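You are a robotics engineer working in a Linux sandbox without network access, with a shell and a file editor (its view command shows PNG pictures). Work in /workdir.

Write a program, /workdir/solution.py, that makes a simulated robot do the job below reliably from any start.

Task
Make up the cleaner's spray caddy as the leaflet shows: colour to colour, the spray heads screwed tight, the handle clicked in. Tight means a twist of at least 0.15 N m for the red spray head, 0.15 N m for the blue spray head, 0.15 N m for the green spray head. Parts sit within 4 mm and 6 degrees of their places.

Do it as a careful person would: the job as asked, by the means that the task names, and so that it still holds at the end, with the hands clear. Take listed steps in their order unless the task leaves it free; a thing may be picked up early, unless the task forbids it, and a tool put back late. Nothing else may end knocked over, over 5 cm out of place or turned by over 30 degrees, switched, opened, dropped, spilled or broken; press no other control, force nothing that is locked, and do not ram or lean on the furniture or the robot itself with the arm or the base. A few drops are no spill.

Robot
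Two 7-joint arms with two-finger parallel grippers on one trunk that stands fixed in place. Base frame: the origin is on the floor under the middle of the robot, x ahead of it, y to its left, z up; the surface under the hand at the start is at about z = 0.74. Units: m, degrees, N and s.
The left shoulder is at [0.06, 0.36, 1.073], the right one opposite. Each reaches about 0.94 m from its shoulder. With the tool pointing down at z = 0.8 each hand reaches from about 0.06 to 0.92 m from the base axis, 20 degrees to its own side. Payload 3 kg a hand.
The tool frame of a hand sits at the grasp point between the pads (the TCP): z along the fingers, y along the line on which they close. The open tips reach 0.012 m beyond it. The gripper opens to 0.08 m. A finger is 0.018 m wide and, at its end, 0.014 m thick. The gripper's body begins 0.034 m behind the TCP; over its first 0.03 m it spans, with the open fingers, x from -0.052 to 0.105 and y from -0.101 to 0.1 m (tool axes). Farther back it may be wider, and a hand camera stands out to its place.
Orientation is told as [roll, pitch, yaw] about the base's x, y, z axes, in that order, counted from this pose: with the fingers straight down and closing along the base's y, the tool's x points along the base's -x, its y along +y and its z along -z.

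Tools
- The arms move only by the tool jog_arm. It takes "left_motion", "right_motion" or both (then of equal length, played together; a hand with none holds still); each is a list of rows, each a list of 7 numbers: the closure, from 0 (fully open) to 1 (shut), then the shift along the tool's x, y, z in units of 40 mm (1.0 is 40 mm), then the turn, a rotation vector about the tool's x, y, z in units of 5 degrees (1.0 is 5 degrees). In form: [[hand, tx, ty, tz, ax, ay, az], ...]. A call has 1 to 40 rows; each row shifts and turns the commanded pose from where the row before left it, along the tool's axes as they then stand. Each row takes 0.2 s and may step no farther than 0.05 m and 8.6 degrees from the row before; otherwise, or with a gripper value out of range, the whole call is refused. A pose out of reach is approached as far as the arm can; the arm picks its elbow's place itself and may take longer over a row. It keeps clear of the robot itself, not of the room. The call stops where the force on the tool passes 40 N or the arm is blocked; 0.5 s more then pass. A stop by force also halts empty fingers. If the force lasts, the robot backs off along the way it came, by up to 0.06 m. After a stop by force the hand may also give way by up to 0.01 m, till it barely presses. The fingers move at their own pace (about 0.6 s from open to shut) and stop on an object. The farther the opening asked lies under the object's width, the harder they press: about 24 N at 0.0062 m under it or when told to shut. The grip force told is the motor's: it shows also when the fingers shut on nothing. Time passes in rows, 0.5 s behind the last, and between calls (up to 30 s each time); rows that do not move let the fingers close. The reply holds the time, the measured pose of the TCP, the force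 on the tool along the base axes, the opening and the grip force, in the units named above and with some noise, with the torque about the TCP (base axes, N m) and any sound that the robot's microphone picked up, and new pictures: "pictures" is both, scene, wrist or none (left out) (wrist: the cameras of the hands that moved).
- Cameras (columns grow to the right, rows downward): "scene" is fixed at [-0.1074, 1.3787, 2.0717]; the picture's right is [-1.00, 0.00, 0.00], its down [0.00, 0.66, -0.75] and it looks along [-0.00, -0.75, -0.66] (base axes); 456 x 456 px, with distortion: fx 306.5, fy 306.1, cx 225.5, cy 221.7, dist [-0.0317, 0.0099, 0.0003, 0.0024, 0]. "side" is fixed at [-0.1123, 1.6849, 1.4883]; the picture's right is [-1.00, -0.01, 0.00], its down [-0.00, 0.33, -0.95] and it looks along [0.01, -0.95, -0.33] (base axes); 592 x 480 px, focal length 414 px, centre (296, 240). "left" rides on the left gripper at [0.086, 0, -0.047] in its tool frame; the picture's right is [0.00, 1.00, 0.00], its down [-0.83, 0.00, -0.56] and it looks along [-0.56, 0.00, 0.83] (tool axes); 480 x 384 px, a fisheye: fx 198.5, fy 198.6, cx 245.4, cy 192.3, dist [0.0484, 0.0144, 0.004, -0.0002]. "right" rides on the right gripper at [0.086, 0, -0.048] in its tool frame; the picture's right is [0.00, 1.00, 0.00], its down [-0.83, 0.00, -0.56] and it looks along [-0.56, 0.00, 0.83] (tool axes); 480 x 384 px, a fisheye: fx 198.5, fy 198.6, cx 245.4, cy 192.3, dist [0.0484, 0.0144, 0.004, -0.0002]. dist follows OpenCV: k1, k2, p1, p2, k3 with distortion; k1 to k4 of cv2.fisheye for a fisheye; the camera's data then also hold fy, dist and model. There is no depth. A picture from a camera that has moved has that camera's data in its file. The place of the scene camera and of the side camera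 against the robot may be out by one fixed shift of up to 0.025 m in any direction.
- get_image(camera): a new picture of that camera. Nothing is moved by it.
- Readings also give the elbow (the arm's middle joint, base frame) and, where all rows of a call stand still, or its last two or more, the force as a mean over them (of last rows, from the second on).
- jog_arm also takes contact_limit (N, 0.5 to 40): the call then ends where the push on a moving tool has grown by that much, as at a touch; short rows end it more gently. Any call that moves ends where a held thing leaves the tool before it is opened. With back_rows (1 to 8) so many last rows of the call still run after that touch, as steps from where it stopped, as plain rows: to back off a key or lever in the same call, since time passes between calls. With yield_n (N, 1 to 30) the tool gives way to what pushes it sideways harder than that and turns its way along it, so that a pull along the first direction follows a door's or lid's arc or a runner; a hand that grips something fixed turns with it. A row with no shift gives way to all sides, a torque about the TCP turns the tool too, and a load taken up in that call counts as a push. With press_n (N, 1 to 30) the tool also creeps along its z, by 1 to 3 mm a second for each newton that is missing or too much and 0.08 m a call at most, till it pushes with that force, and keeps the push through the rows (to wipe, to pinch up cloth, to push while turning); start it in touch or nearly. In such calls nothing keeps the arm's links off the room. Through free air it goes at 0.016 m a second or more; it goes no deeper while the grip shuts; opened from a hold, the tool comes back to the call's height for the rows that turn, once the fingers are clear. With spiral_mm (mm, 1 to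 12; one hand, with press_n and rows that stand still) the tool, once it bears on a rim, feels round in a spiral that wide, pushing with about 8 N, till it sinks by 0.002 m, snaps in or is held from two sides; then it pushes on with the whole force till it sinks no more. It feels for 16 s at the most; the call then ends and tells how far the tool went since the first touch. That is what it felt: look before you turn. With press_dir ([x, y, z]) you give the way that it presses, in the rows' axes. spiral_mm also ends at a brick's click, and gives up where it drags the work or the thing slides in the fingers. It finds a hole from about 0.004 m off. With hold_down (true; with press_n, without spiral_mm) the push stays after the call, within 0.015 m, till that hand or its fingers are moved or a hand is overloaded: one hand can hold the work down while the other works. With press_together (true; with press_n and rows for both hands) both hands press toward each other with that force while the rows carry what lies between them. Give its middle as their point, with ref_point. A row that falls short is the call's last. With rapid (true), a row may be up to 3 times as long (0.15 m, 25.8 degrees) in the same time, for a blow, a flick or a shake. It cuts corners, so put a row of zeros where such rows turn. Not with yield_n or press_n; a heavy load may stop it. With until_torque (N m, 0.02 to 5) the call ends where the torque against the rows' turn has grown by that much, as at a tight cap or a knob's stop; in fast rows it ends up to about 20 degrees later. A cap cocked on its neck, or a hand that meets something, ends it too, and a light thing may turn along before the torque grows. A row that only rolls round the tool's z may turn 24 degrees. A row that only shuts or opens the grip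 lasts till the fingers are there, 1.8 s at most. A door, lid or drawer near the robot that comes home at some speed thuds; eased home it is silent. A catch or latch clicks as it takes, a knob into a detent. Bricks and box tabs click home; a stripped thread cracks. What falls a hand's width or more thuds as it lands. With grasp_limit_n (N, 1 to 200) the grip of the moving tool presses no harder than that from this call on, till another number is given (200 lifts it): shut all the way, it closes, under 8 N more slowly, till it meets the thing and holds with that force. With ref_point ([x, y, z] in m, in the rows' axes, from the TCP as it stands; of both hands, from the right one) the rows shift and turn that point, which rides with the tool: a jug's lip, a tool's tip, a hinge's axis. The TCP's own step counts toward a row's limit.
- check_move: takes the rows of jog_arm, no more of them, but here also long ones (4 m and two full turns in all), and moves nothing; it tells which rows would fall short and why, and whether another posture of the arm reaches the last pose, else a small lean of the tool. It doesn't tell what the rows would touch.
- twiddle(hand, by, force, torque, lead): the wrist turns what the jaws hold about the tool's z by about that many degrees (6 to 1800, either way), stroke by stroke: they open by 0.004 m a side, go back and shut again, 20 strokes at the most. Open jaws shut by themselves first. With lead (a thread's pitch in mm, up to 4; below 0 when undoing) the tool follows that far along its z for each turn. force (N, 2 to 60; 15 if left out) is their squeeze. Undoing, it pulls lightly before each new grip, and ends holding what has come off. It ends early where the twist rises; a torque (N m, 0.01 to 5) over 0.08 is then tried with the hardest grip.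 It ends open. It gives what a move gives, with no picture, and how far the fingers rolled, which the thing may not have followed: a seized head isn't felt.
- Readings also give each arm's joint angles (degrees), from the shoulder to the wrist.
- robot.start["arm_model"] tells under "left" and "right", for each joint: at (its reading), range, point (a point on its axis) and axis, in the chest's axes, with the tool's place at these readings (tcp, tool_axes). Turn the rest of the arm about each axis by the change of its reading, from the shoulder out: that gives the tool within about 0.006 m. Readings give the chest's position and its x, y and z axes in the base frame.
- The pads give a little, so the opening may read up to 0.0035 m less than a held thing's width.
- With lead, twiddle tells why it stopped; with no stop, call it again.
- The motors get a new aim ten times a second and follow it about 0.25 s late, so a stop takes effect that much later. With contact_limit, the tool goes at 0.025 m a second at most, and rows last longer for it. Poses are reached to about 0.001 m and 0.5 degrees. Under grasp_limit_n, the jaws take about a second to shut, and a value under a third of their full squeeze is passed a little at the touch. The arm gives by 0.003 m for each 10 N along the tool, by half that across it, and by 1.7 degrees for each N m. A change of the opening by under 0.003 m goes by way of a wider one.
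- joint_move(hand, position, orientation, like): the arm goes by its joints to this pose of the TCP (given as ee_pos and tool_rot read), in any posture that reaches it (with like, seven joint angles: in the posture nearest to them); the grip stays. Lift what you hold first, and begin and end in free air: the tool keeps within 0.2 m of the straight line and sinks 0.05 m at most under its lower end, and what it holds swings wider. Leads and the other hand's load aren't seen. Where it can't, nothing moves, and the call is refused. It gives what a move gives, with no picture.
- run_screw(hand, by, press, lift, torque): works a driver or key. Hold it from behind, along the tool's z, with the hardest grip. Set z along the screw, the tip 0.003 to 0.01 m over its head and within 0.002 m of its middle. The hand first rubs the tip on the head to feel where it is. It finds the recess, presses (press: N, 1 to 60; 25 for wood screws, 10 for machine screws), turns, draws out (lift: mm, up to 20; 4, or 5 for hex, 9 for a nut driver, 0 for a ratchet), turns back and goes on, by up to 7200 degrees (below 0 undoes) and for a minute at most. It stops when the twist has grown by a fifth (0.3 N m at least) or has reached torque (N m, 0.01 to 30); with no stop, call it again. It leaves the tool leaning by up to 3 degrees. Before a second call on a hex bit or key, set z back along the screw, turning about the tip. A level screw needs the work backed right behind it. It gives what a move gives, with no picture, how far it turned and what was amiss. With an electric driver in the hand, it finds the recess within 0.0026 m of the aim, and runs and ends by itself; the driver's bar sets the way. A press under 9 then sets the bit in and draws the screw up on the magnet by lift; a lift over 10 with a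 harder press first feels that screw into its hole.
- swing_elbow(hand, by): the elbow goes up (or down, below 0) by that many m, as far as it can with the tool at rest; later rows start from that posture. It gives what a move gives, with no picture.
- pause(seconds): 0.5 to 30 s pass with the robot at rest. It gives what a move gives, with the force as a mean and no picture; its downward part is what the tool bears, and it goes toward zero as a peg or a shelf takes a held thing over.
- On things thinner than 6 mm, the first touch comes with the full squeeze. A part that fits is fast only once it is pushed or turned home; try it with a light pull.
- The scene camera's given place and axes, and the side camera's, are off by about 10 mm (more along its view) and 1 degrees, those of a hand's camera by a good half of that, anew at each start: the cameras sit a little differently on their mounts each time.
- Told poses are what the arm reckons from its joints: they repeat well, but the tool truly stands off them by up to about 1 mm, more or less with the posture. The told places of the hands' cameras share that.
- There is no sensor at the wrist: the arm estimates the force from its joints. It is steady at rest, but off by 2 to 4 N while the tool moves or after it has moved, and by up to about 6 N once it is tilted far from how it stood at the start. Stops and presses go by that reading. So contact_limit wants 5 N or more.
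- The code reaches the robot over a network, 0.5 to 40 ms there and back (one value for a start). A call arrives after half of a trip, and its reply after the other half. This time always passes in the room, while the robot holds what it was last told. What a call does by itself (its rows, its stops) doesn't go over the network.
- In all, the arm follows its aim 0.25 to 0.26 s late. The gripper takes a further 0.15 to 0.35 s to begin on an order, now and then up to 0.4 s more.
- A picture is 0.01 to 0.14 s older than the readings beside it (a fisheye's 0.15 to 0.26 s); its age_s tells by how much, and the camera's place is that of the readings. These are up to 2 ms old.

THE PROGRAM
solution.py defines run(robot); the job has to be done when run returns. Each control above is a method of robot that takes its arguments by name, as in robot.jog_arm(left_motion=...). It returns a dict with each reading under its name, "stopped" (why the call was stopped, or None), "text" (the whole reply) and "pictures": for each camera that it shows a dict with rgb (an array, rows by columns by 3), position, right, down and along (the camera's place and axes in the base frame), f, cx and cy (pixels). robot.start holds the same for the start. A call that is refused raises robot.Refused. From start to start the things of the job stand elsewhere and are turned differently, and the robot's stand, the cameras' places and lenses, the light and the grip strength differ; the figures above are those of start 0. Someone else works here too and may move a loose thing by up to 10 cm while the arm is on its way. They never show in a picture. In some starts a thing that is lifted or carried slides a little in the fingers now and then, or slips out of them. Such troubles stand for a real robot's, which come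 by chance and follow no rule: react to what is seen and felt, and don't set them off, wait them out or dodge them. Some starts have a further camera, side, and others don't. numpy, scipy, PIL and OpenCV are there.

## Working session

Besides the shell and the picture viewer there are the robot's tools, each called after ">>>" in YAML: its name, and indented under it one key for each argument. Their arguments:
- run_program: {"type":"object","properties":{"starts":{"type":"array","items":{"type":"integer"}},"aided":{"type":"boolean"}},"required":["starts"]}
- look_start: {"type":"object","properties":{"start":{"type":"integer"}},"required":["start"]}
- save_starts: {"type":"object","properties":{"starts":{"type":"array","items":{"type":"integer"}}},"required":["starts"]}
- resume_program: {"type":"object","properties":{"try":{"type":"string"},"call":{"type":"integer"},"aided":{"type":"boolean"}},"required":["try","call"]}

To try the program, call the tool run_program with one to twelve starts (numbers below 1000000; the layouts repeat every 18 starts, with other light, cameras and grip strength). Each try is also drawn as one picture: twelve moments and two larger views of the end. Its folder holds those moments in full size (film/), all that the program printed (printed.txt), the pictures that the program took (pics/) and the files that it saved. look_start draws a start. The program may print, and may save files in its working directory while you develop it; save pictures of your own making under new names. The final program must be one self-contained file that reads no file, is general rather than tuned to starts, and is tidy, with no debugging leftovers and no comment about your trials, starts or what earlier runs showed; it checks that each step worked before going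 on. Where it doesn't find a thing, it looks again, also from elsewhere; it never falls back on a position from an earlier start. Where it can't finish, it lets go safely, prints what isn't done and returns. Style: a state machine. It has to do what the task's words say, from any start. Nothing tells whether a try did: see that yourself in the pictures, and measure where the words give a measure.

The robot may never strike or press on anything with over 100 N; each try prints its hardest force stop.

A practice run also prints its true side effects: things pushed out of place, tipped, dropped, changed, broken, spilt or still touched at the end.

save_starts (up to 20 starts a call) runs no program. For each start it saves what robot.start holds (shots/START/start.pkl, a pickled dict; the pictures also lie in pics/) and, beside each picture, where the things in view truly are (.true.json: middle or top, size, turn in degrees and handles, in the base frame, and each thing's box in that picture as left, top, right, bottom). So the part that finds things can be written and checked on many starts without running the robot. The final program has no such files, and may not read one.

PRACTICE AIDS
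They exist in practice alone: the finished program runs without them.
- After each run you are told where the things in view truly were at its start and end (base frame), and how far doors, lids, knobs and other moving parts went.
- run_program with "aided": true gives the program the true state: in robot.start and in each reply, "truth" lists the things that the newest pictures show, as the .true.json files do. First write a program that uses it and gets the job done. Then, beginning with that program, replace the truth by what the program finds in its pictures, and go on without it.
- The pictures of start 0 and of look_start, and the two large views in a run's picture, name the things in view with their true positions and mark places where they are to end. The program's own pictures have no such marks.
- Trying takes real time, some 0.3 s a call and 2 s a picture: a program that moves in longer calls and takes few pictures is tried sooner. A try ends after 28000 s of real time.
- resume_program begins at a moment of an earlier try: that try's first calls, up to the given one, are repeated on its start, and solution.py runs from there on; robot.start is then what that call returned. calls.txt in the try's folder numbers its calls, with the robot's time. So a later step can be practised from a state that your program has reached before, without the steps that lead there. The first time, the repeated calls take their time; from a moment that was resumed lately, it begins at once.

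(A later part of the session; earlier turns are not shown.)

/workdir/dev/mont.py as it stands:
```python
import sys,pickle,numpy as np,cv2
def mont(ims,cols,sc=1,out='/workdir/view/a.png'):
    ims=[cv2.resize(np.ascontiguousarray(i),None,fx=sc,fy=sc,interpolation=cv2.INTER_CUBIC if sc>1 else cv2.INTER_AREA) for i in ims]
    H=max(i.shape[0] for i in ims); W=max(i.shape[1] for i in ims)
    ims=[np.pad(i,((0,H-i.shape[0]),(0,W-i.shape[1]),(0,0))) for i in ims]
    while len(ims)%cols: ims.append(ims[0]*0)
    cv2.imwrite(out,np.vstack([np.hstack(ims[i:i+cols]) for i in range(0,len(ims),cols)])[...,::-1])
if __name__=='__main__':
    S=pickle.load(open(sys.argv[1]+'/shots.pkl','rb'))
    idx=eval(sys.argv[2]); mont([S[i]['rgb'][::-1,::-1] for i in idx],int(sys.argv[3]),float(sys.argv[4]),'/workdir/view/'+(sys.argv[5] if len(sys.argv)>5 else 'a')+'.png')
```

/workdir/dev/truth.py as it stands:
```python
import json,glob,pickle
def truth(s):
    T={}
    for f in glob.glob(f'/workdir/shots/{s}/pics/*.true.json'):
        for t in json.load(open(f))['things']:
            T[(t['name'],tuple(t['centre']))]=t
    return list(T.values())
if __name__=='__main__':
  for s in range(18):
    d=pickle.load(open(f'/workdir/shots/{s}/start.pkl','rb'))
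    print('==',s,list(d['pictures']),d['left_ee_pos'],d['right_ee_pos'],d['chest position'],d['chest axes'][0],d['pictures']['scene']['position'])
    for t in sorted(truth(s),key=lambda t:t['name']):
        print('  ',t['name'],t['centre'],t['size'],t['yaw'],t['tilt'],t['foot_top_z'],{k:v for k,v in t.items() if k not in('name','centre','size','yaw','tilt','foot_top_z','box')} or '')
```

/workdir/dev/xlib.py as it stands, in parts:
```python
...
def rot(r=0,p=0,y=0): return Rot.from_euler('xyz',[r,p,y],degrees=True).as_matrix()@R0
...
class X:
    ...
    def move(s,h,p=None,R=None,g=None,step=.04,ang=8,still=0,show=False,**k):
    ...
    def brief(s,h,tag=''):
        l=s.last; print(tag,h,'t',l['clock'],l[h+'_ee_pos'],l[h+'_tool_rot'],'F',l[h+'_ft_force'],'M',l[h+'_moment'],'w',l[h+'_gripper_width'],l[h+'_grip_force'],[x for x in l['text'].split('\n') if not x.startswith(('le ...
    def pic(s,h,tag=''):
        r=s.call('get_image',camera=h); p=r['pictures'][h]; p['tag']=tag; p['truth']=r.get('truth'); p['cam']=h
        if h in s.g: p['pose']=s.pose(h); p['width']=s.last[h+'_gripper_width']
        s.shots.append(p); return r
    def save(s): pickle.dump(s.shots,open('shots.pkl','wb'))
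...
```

View /workdir/view/a.png

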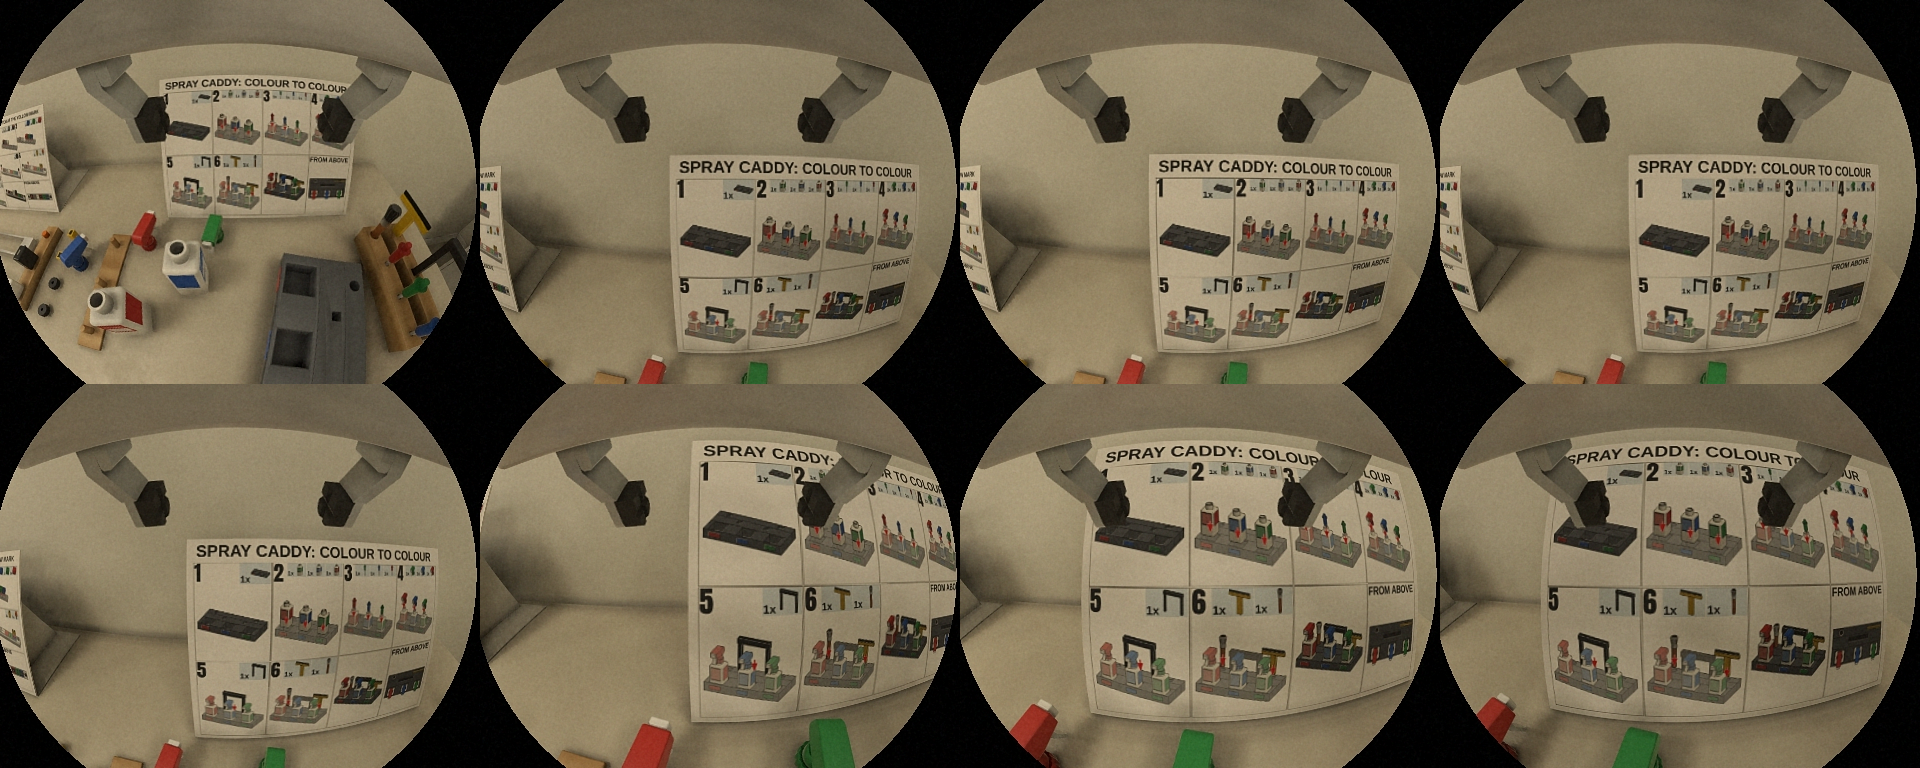

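View /workdir/view/b.png

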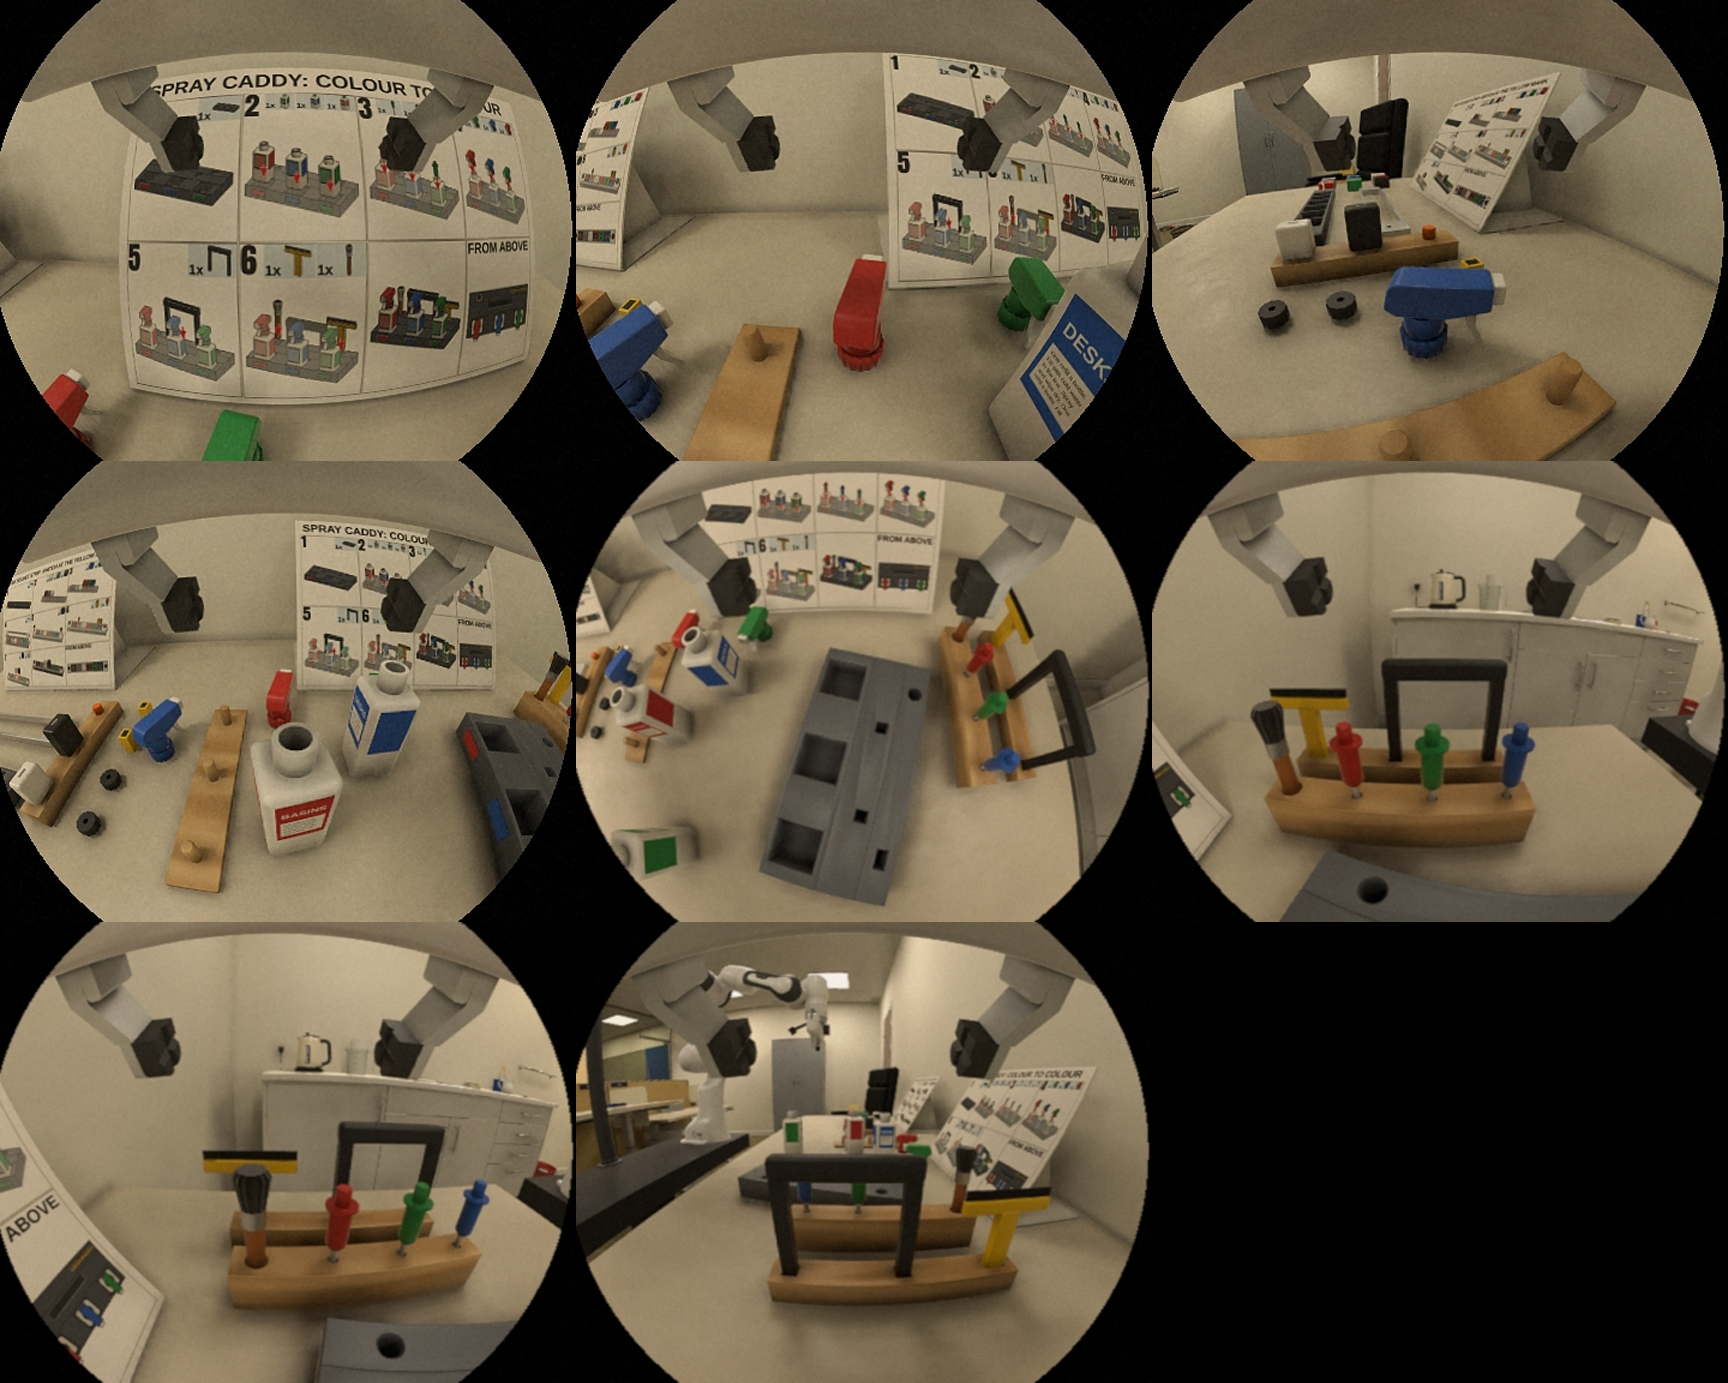

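```bash
cd /workdir; cat > dev/cam.py <<'E'
import numpy as np, cv2
class Cam:
    def __init__(s,p):
        s.p=p; s.rgb=p['rgb']; s.o=np.array(p['position'],float); s.R=np.array([p['right'],p['down'],p['along']],float).T
        s.fx=p['f']; s.fy=p.get('fy',p['f']); s.cx=p['cx']; s.cy=p['cy']; s.k=np.array(p.get('dist',[0]*5)); s.fish=p.get('model')=='fisheye'
    def proj(s,P):
        q=(np.asarray(P,float)-s.o)@s.R
        if s.fish:
            r=np.hypot(q[...,0],q[...,1])+1e-12; th=np.arctan2(r,q[...,2]); t2=th*th; k=s.k
            d=th*(1+t2*(k[0]+t2*(k[1]+t2*(k[2]+t2*k[3]))))/r
            x,y=q[...,0]*d,q[...,1]*d
        else:
            a,b=q[...,0]/q[...,2],q[...,1]/q[...,2]; r2=a*a+b*b; k=s.k; f=1+r2*(k[0]+r2*k[1])
            x=a*f+2*k[2]*a*b+k[3]*(r2+2*a*a); y=b*f+k[2]*(r2+2*b*b)+2*k[3]*a*b
        return np.stack([s.cx+s.fx*x,s.cy+s.fy*y],-1)
    def ray(s,uv):
        uv=np.asarray(uv,float); x=(uv[...,0]-s.cx)/s.fx; y=(uv[...,1]-s.cy)/s.fy; d=np.hypot(x,y)+1e-12; th=d.copy(); k=s.k
        for _ in range(20):
            t2=th*th; th=.5*th+.5*d/(1+t2*(k[0]+t2*(k[1]+t2*(k[2]+t2*k[3]))))
        return np.stack([x/d*np.sin(th),y/d*np.sin(th),np.cos(th)],-1)@s.R.T
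    def onz(s,uv,z):
        r=s.ray(uv); return s.o+r*((z-s.o[2])/r[...,2])[...,None]
    def plane(s,c,ex,ey,w,h,res):
        u=np.arange(-w/2,w/2,res); v=np.arange(-h/2,h/2,res)
        P=np.array(c)+u[None,:,None]*np.array(ex)+v[:,None,None]*np.array(ey)
        m=s.proj(P).astype(np.float32); return cv2.remap(s.rgb,m[...,0],m[...,1],cv2.INTER_CUBIC)
def tri(obs):
    A=np.zeros((3,3)); b=np.zeros(3)
    for c,uv in obs:
        r=c.ray(uv); M=np.eye(3)-np.outer(r,r); A+=M; b+=M@c.o
    return np.linalg.solve(A,b)
def grid(im,res,step=.01):
    im=im.copy(); h,w=im.shape[:2]; n=step/res
    for i in range(-40,41):
        for j in range(-40,41):
            x,y=int(round(w/2+i*n)),int(round(h/2+j*n))
            cv2.drawMarker(im,(x,y),(0,255,255) if i%5 or j%5 else (255,0,255),cv2.MARKER_CROSS,3 if i or j else 11)
    return im
E
cd dev; python3 -c "
from cam import *; import pickle
S=[Cam(p) for p in pickle.load(open('../runs/002_start0/shots.pkl','rb'))]
f=lambda u,v:(479-u,383-v)
print(S[0].onz(f(168,217),.74),S[0].onz(f(347,214),.74))
print(tri([(S[0],f(160,80)),(S[1],f(190,155)),(S[5],f(213,57))]))
print(tri([(S[0],f(168,217)),(S[1],f(198,351)),(S[5],f(212,337))]))
"
cd ..; cat > dev/e2.py <<'E'
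def run(robot):
    x=X(robot)
    b=np.array([.895-.05,0,.74]); up=np.array([.57,0,.82]); n=np.array([-.82,0,.57])
    for h,ys in (('left',(.165,.075)),('right',(-.02,-.11))):
        x.move(h,[.75,ys[0],1.06],rot(0,-45,0))
        for y in ys:
            for s in (.165,.06):
                R=rot(0,-50,0)
                c=b+up*s+n*.095+[0,y,0]
                x.move(h,c-R@np.array([.086,0,-.047]),R,still=1); x.brief(h); x.pic(h)
        x.move(h,[.7,.4 if h=='left' else -.4,1.1],rot())
    x.save()
E
cat dev/xlib.py dev/e2.py > solution.py
```

```text
[0.86529818 0.14898122 0.74      ] [ 0.86775169 -0.27363616  0.74      ]
[1.02402811 0.1530779  0.99384043]
[0.87329024 0.15271445 0.72997691]
```

```bash
cd /workdir; cat > dev/e2.py <<'E'
def run(robot):
    x=X(robot)
    b=np.array([.82,0,.74]); up=np.array([.5,0,.866]); n=np.array([-.866,0,.5])
    for h,ys in (('left',(.04,)),('right',(-.06,-.165))):
        x.move(h,[.75,ys[0],1.06],rot(0,-45,0))
        for y in ys:
            for s in (.185,.065):
                R=rot(0,-42,0)
                c=b+up*s+n*.075+[0,y,0]
                x.move(h,c-R@np.array([.086,0,-.047]),R,still=1); x.brief(h); x.pic(h)
        x.move(h,[.7,.4 if h=='left' else -.4,1.1],rot())
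    x.save()
E
cat dev/xlib.py dev/e2.py > solution.py
```

```text
(no output)
```

>>> run_program:
  starts: [16]

```text
start 16: the program ran to its end; ended at 19 s after 16 calls; force stops 0; side effects: none; picture: runs/003_start16/film.png
truly, at the start (base frame, m): spray caddy middle [0.515, -0.061, 0.761], turned 168.0 degrees; red label bottle middle [0.603, 0.22, 0.806], turned 173.0 degrees; red refill middle [0.723, -0.225, 0.803], turned -90.0 degrees; blue label bottle middle [0.854, 0.342, 0.806], turned -56.0 degrees; blue refill middle [0.593, -0.225, 0.803], turned -90.0 degrees; green label bottle middle [0.6, 0.131, 0.806], turned 79.0 degrees; green refill middle [0.658, -0.225, 0.803], turned -90.0 degrees; keyboard brush middle [0.788, -0.225, 0.81], turned -90.0 degrees; small yellow squeegee middle [0.8, -0.31, 0.801], turned 0.0 degrees; red spray head middle [0.525, 0.369, 0.769], turned 110.0 degrees; blue spray head middle [0.785, 0.044, 0.769], turned 69.0 degrees; green spray head middle [0.727, 0.37, 0.769], turned -99.0 degrees; black carrying handle middle [0.645, -0.31, 0.817], turned 0.0 degrees; thumb nut middle [0.625, 0.44, 0.748], turned 90.0 degrees; thumb nut middle [0.685, 0.44, 0.748], turned 90.0 degrees; yellow network insert middle [0.745, 0.44, 0.755], turned -90.0 degrees
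truly, at the end (base frame, m): spray caddy middle [0.515, -0.061, 0.761], turned 168.0 degrees; red label bottle middle [0.603, 0.22, 0.806], turned 173.0 degrees; red refill middle [0.723, -0.225, 0.803], turned -90.0 degrees; blue label bottle middle [0.854, 0.342, 0.806], turned -56.0 degrees; blue refill middle [0.593, -0.225, 0.803], turned -90.0 degrees; green label bottle middle [0.6, 0.131, 0.806], turned 79.0 degrees; green refill middle [0.658, -0.225, 0.803], turned -90.0 degrees; keyboard brush middle [0.788, -0.225, 0.81], turned -90.0 degrees; small yellow squeegee middle [0.8, -0.31, 0.801], turned 0.0 degrees; red spray head middle [0.525, 0.369, 0.769], turned 110.0 degrees; blue spray head middle [0.785, 0.044, 0.769], turned 69.0 degrees; green spray head middle [0.727, 0.37, 0.769], turned -99.0 degrees; black carrying handle middle [0.645, -0.31, 0.817], turned 0.0 degrees; black charger middle [0.715, 0.52, 0.78], turned 0.0 degrees; white charger middle [0.64, 0.52, 0.775], turned 0.0 degrees; yellow network insert middle [0.745, 0.44, 0.755], turned -90.0 degrees
 left t 4.0 [0.9201, 0.0399, 0.9714] [0.0, -42.6, -0.2] F [0.3, 1.9, -3.0] M [-0.39, -0.45, -0.16] w 0.08 0.0 ['left hand out of reach, approached as far as the arm can: row 6 (row 6: the arm is stretched; short by 0.025 m and 0.0 degrees)', "left joints allow a turn about the tool's z of: [240.0, -90.0]"]
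 left t 5.5 [0.8825, 0.0397, 0.8565] [-0.2, -41.8, 0.1] F [0.3, 2.7, -1.5] M [-0.34, -0.25, -0.21] w 0.08 0.1 ["left joints allow a turn about the tool's z of: [270.0, -100.0]"]
 right t 12.2 [0.9275, -0.0606, 0.9685] [-0.1, -42.2, 0.2] F [0.1, 0.6, -0.1] M [-0.09, -0.23, 0.0] w 0.08 0.0 ['right hand out of reach, approached as far as the arm can: row 6 (row 6: the arm is stretched; short by 0.019 m and 0.0 degrees)', "right joints allow a turn about the tool's z of: [90.0, -240.0]"]
 right t 13.9 [0.883, -0.0599, 0.8568] [-0.2, -42.3, 0.2] F [1.6, -0.6, 0.0] M [0.01, -0.2, 0.29] w 0.08 0.1 ["right joints allow a turn about the tool's z of: [110.0, -270.0]"]
 right t 15.6 [0.9428, -0.1655, 0.9591] [0.4, -41.8, -0.3] F [0.5, 0.0, -0.3] M [-0.04, -0.38, 0.11] w 0.08 0.1 ["right joints allow a turn about the tool's z of: [110.0, -250.0]"]
 right t 16.9 [0.8826, -0.1653, 0.8567] [-0.2, -42.1, 0.0] F [2.1, -0.7, 0.0] M [0.12, -0.1, 0.22] w 0.08 0.1 ["right joints allow a turn about the tool's z of: [130.0, -270.0]"]
```

```bash
cd /workdir/dev; python3 -c "
from cam import *; import pickle; from mont import mont
S=[Cam(p) for p in pickle.load(open('../runs/003_start16/shots.pkl','rb'))]
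b=np.array([.87,0,.74]); up=np.array([.5,0,.866])
ims=[]
for i in (0,2,4,1,3,5):
    y=(.04,-.06,-.165)[i//2]; s=(.19,.06)[i%2]
    ims.append(np.clip(S[i].plane(b+up*s+[0,y,0],[0,-1,0],-up,.12,.11,.00022)*1.4,0,255).astype(np.uint8))
mont(ims,3)
"
```

```text
(no output)
```

View /workdir/view/a.png

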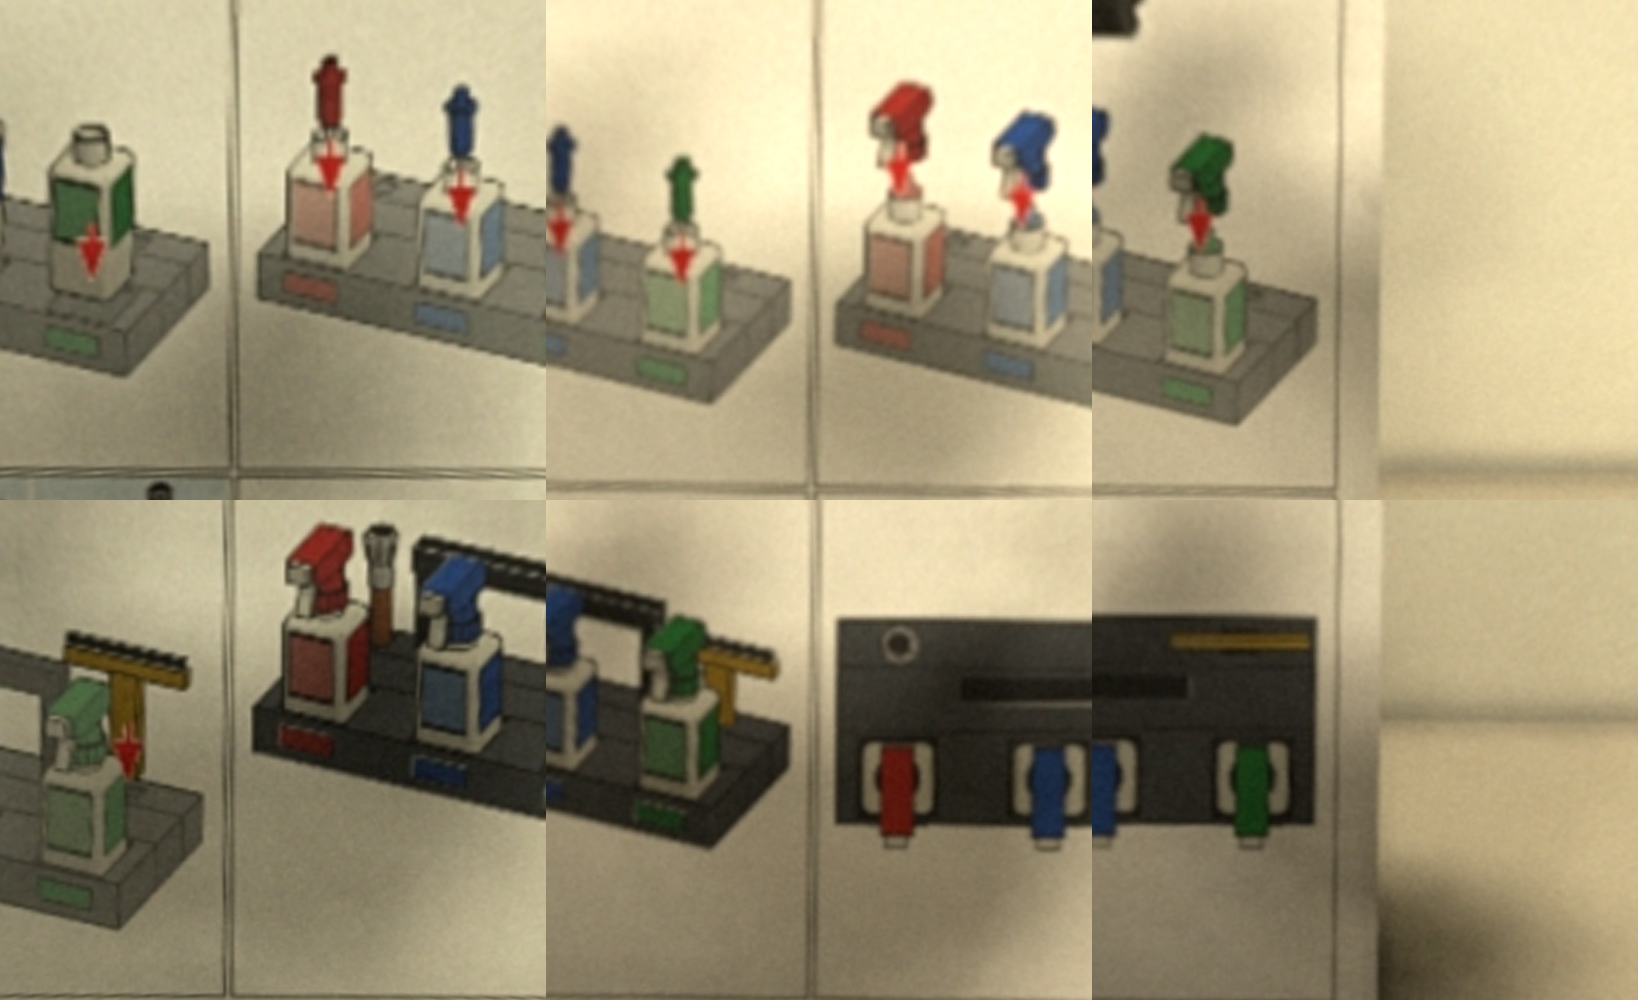

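```bash
cd /workdir; cat > dev/e3.py <<'E'
def run(robot):
    x=X(robot)
    def cam(h,c,R,tag):
        x.move(h,np.array(c)-R@np.array([.086,0,-.047]),R,still=1); x.brief(h,tag); x.pic(h,tag)
    def aim(h,t,d,pitch,yaw,tag,off=-.56):
        R=rot(0,pitch,yaw); a=R@np.array([off,0,np.sqrt(1-off*off)]); cam(h,np.array(t)-a*d,R,tag)
    x.move('right',[.4,-.55,1.1],rot())
    C=np.array([.625,-.024,.782])
    for dx,p,yw in ((0,25,0),(.07,25,0),(.08,25,-60),(0,25,-90),(-.08,25,-90),(-.08,0,-120),(0,0,-60),(-.08,25,0),(-.08,10,60)):
        aim('left',C+[dx,0,0],.24,p,yw,'caddy')
    x.move('left',[.6,.3,1.05],rot())
    H=np.array(HP)
    for p,yw,d in ((25,0,.21),(0,60,.17),(-35,120,.15),(-10,120,.2),(-10,30,.2),(-35,30,.15),(0,0,.22),(0,-60,.2),(-45,-60,.15),(-35,-105,.15),(-30,-150,.15),(0,-150,.2)):
        aim('left',H,d,p,yw,'head')
    x.move('left',[.5,.35,1.05],rot(0,0,-90))
    B=np.array(BP)
    for p,yw,d in ((25,-90,.26),(-40,-135,.17),(-40,-90,.17),(-40,-45,.17)):
        aim('left',B,d,p,yw,'bottle')
    x.move('left',[.4,.5,1.1],rot())
    x.move('right',[.6,-.1,1.1],rot())
    for dx,p,yw in ((0,25,0),(.08,25,60),(-.08,25,90),(-.08,0,120),(0,0,60),(-.08,10,-50)):
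        aim('right',C+[dx,0,0],.26,p,yw,'caddy')
    x.move('right',[.6,-.1,1.05],rot(0,0,-80))
    for xx,z,p in ((.6575,.83,-35),(.7875,.84,-35),(.6575,.84,0),(.7875,.85,0)):
        aim('right',[xx,-.175,z],.13 if p else .16,p,-90,'rack')
    x.move('right',[.7,-.25,1.05],rot(0,0,-80))
    aim('right',[.72,-.22,.85],.22,25,0,'racktop')
    x.move('right',[.66,-.35,1.05],rot(0,0,90))
    for xx,z,p in ((.645,.85,-40),(.8,.83,-40)):
        aim('right',[xx,-.26,z],.15,p,90,'rack2')
    x.save()
E
python3 dev/truth.py | sed -n '/== 10/,/== 11/p' | grep -E "green (spray|label)"
```

```text
   green label bottle [0.519, 0.26, 0.806] [0.052, 0.052, 0.133] -131.0 0 [0.74, 0.873] 
   green spray head [0.641, 0.411, 0.769] [0.034, 0.074, 0.058] -49.0 0 [0.74, 0.798] 
```

```bash
cd /workdir; (cat dev/xlib.py; echo "HP=[.641,.411,.775]; BP=[.519,.26,.84]"; sed 's/(-35,30,.15)/(-22,30,.15)/; s/(-45,-60,.15),(-35,-105,.15)/(-30,-60,.14),(-30,-105,.14)/' dev/e3.py) > solution.py
```

```text
(no output)
```

>>> run_program:
  starts: [10]
  aided: true

```text
start 10: the program ran to its end; ended at 96 s after 84 calls; force stops 0; side effects: none; picture: runs/004_start10/film.png
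truly, at the start (base frame, m): spray caddy middle [0.625, -0.024, 0.761], turned 177.0 degrees; red label bottle middle [0.686, 0.119, 0.806], turned 46.0 degrees; red refill middle [0.723, -0.175, 0.803], turned -90.0 degrees; blue label bottle middle [0.85, 0.437, 0.806], turned 4.0 degrees; blue refill middle [0.593, -0.175, 0.803], turned -90.0 degrees; green label bottle middle [0.519, 0.26, 0.806], turned -131.0 degrees; green refill middle [0.658, -0.175, 0.803], turned -90.0 degrees; keyboard brush middle [0.788, -0.175, 0.81], turned -90.0 degrees; small yellow squeegee middle [0.8, -0.26, 0.801], turned 0.0 degrees; red spray head middle [0.514, 0.143, 0.769], turned -106.0 degrees; blue spray head middle [0.776, 0.215, 0.769], turned 45.0 degrees; green spray head middle [0.641, 0.411, 0.769], turned -49.0 degrees; black carrying handle middle [0.645, -0.26, 0.817], turned 0.0 degrees
truly, at the end (base frame, m): spray caddy middle [0.625, -0.024, 0.761], turned 177.0 degrees; red label bottle middle [0.686, 0.119, 0.806], turned 46.0 degrees; red refill middle [0.723, -0.175, 0.803], turned -90.0 degrees; blue label bottle middle [0.85, 0.437, 0.806], turned 4.0 degrees; blue refill middle [0.593, -0.175, 0.803], turned -90.0 degrees; green label bottle middle [0.519, 0.26, 0.806], turned -131.0 degrees; green refill middle [0.658, -0.175, 0.803], turned -90.0 degrees; keyboard brush middle [0.788, -0.175, 0.81], turned -90.0 degrees; small yellow squeegee middle [0.8, -0.26, 0.801], turned 0.0 degrees; red spray head middle [0.514, 0.143, 0.769], turned -106.0 degrees; blue spray head middle [0.776, 0.215, 0.769], turned 45.0 degrees; green spray head middle [0.703, 0.453, 0.769], turned 126.0 degrees; black carrying handle middle [0.645, -0.26,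 0.817], turned 0.0 degrees; white charger middle [0.64, 0.57, 0.775], turned 0.0 degrees; thumb nut middle [0.625, 0.49, 0.748], turned 90.0 degrees; leaflet middle [0.951, 0.089, 0.873], turned -92.0 degrees
[0.0, 25.3, -0.1] F [-1.2, -0.4, -1.2] M [0.18, -0.22, -0.15] w 0.08 0.1 ["right joints allow a turn about the tool's z of: [100.0, -260.0]"]
caddy right t 66.0 [0.6735, -0.0187, 0.9597] [-0.1, 24.9, 27.5] F [-1.4, 0.2, -1.1] M [0.05, -0.15, -0.04] w 0.08 0.1 ['right hand out of reach, approached as far as the arm can: row 4 (row 4: the arm is stretched; short by 0.004 m and 2.0 degrees)', "right joints allow a turn about the tool's z of: [120.0, -210.0]"]
caddy right t 68.4 [0.5454, -0.0065, 0.9602] [0.1, 25.1, 89.9] F [-1.5, -0.2, 0.4] M [0.2, -0.27, 0.01] w 0.08 0.0 ["right joints allow a turn about the tool's z of: [160.0, -180.0]"]
caddy right t 70.8 [0.5752, -0.0746, 0.9489] [-0.1, 0.0, 120.0] F [-1.1, -1.2, -1.3] M [0.26, -0.22, -0.03] w 0.08 0.1 ["right joints allow a turn about the tool's z of: [210.0, -150.0]"]
caddy right t 73.1 [0.5944, -0.0755, 0.9509] [0.4, 0.0, 59.8] F [-0.1, -0.1, -0.3] M [0.05, 0.02, -0.04] w 0.08 0.0 ["right joints allow a turn about the tool's z of: [150.0, -210.0]"]
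caddy right t 76.7 [0.5267, -0.0017, 0.9576] [0.0, 9.6, -49.8] F [-0.6, 0.0, -1.2] M [0.2, -0.1, -0.18] w 0.08 0.0 ["right joints allow a turn about the tool's z of: [40.0, -330.0]"]
rack right t 79.8 [0.6578, -0.1505, 0.8864] [-0.1, -34.6, -90.1] F [-3.3, -0.5, 0.9] M [0.19, -0.34, 0.23] w 0.08 0.0 ["right joints allow a turn about the tool's z of: [30.0, -350.0]"]
rack right t 81.4 [0.7867, -0.1508, 0.8978] [0.0, -35.2, -90.1] F [-2.0, 1.1, -0.4] M [0.09, -0.18, 0.05] w 0.08 0.0 ["right joints allow a turn about the tool's z of: [10.0, -330.0]"]
rack right t 83.9 [0.6582, -0.1717, 0.9256] [0.2, -0.2, -89.7] F [-1.3, -0.3, -0.8] M [0.13, -0.13, 0.11] w 0.08 0.1 ["right joints allow a turn about the tool's z of: [40.0, -350.0]"]
rack right t 85.5 [0.7874, -0.1718, 0.9355] [-0.1, 0.1, -90.2] F [-3.0, 0.3, -2.0] M [0.05, -0.32, -0.08] w 0.08 0.1 ["right joints allow a turn about the tool's z of: [30.0, -330.0]"]
racktop right t 90.1 [0.7436, -0.219, 0.9884] [0.2, 24.9, 0.2] F [-0.6, 1.2, -0.7] M [0.03, -0.08, 0.01] w 0.08 0.2 ["right joints allow a turn about the tool's z of: [110.0, -220.0]"]
rack2 right t 94.7 [0.6443, -0.3095, 0.9103] [0.2, -39.9, 89.7] F [-0.6, 1.8, -2.3] M [0.26, -0.06, -0.22] w 0.08 0.0 ["right joints allow a turn about the tool's z of: [250.0, -80.0]"]
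rack2 right t 96.3 [0.7993, -0.3075, 0.8898] [0.0, -39.8, 90.0] F [-0.2, 1.6, -1.5] M [0.06, -0.04, -0.17] w 0.08 0.0 ["right joints allow a turn about the tool's z of: [240.0, -130.0]"]
```

```bash
cd /workdir; python3 dev/mont.py runs/004_start10 "range(38)" 7 .55
```

```text
(no output)
```

View /workdir/view/a.png

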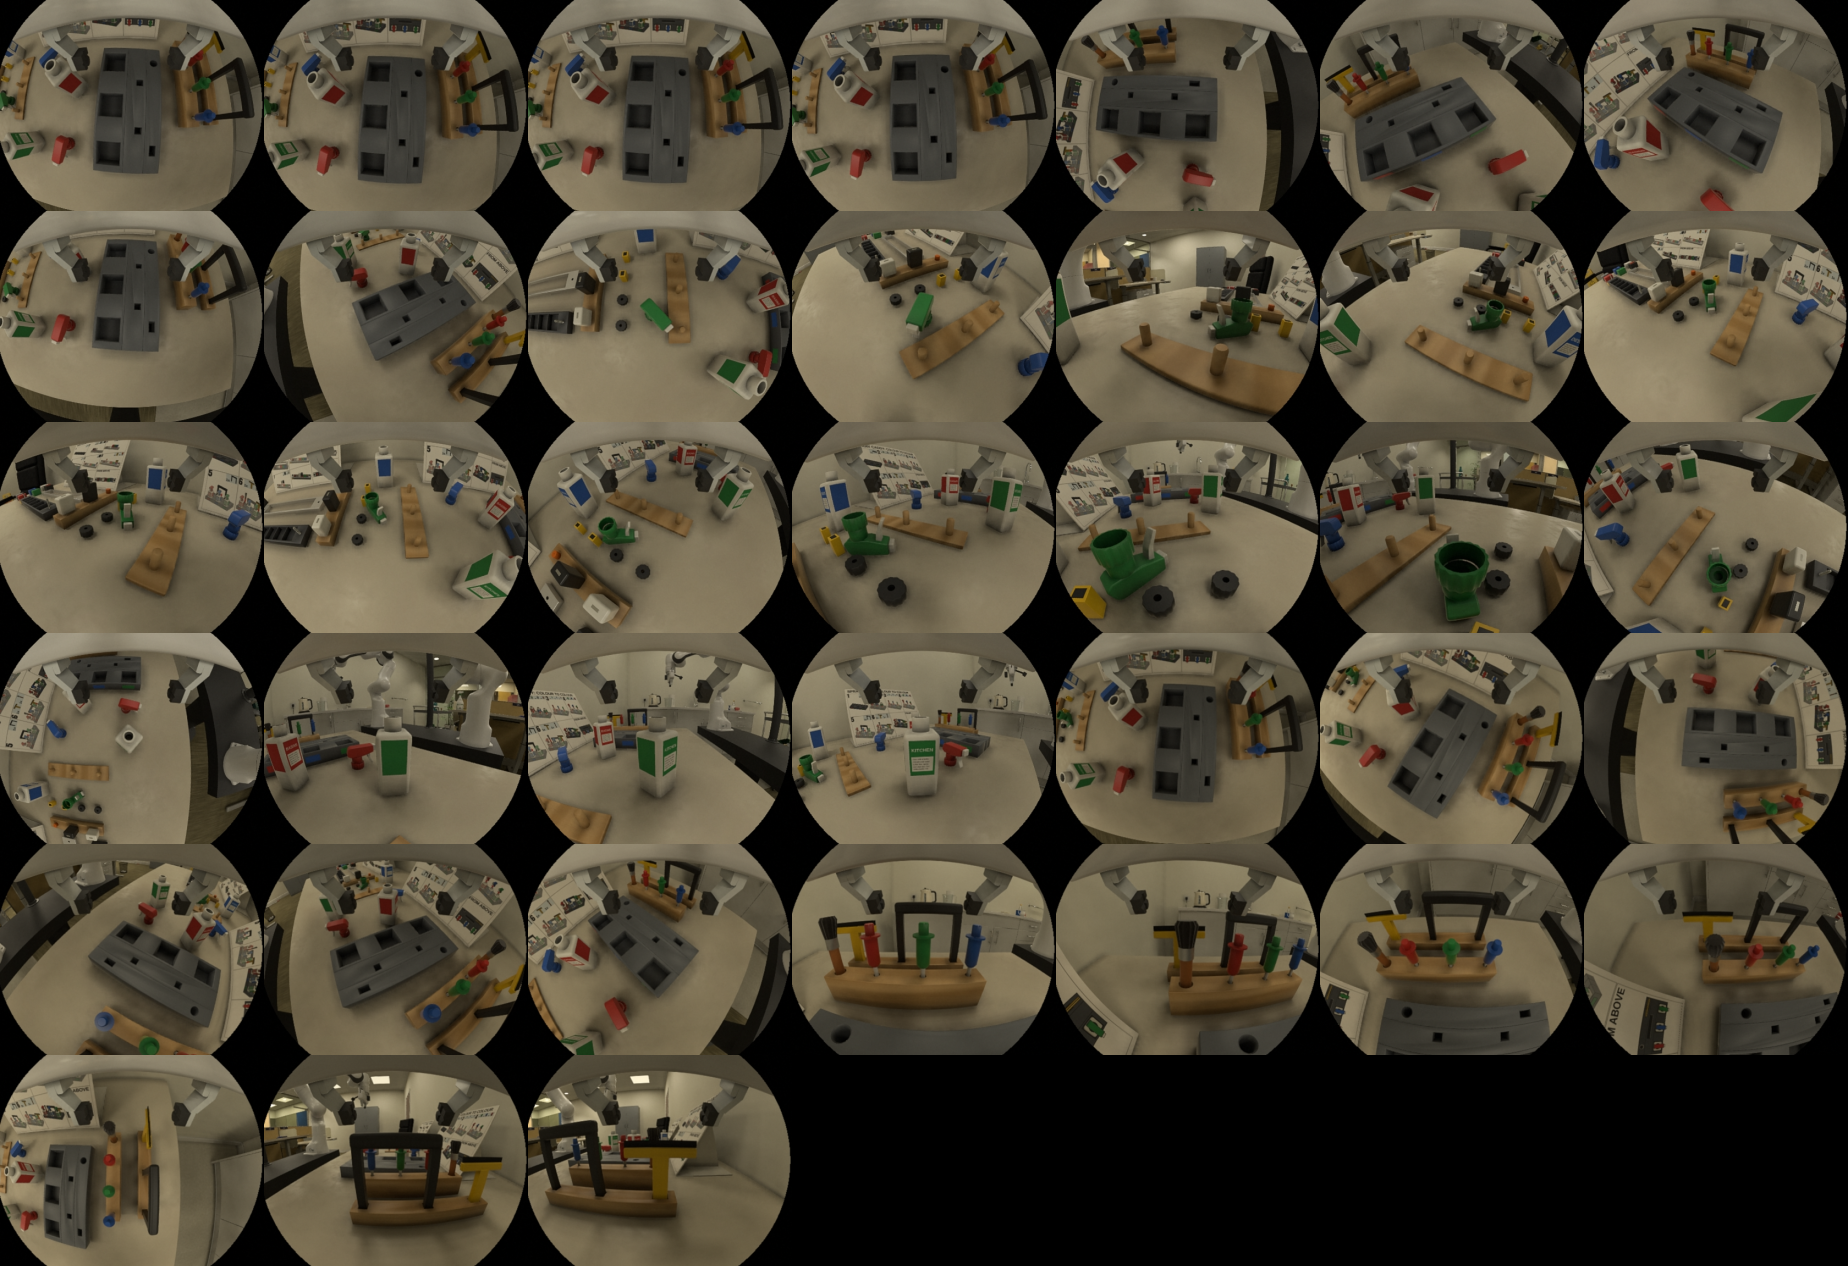

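```bash
cd /workdir/dev; grep head ../runs/004_start10/printed.txt | head -4 | cut -c1-150; python3 -c "
from cam import *; import pickle; from mont import mont
P=pickle.load(open('../runs/004_start10/shots.pkl','rb'))
for i in range(8,14): print(i,[t for t in P[i]['truth'] if t['name'] in('green spray head','leaflet')])
S=[Cam(p) for p in P]
a=np.radians(177); ex=np.array([np.cos(a),np.sin(a),0]); ey=np.array([-np.sin(a),np.cos(a),0])
ims=[grid(np.clip(S[i].plane([.625,-.024,.782],ex,-ey,.34,.18,.00025)*2.,0,255).astype(np.uint8),.00025) for i in (0,4)]
mont(ims,1)
"
```

```text
head left t 24.0 [0.6663, 0.4113, 0.9035] [-0.1, 24.9, -0.1] F [-0.7, -0.8, -1.8] M [-0.07, -0.06, -0.03] w 0.08 0.0 ["left joints allow a turn about 
head left t 26.5 [0.6365, 0.4021, 0.8693] [-0.1, 0.1, 60.4] F [0.4, -1.1, 0.0] M [0.12, 0.04, -0.13] w 0.08 0.1 ["left joints allow a turn about the t
head left t 29.2 [0.6627, 0.374, 0.839] [-0.4, -35.2, 120.2] F [1.6, 0.0, -1.8] M [0.02, 0.19, 0.02] w 0.08 0.1 ["left joints allow a turn about the t
head left t 30.7 [0.6634, 0.3718, 0.8877] [-0.1, -10.2, 119.7] F [-0.2, -1.7, -2.3] M [-0.1, 0.05, -0.02] w 0.08 0.0 ["left joints allow a turn about 
8 [{'name': 'green spray head', 'centre': [0.641, 0.411, 0.769], 'size': [0.034, 0.074, 0.058], 'yaw': -49.0, 'tilt': 0, 'foot_top_z': [0.74, 0.798]}, {'name': 'leaflet', 'centre': [0.951, 0.089, 0.873], 'size': [0.42, 0.193, 0.265], 'yaw': -92.0, 'tilt': 0, 'foot_top_z': [0.74, 1.005]}]
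9 [{'name': 'green spray head', 'centre': [0.641, 0.411, 0.769], 'size': [0.034, 0.074, 0.058], 'yaw': -49.0, 'tilt': 0, 'foot_top_z': [0.74, 0.798]}]
10 [{'name': 'green spray head', 'centre': [0.641, 0.411, 0.769], 'size': [0.034, 0.074, 0.058], 'yaw': -49.0, 'tilt': 0, 'foot_top_z': [0.74, 0.798]}]
11 [{'name': 'green spray head', 'centre': [0.703, 0.453, 0.769], 'size': [0.034, 0.074, 0.058], 'yaw': 126.0, 'tilt': 180, 'foot_top_z': [0.74, 0.798]}]
12 [{'name': 'green spray head', 'centre': [0.703, 0.453, 0.769], 'size': [0.034, 0.074, 0.058], 'yaw': 126.0, 'tilt': 180, 'foot_top_z': [0.74, 0.798]}]
13 [{'name': 'green spray head', 'centre': [0.703, 0.453, 0.769], 'size': [0.034, 0.074, 0.058], 'yaw': 126.0, 'tilt': 180, 'foot_top_z': [0.74, 0.798]}]
```

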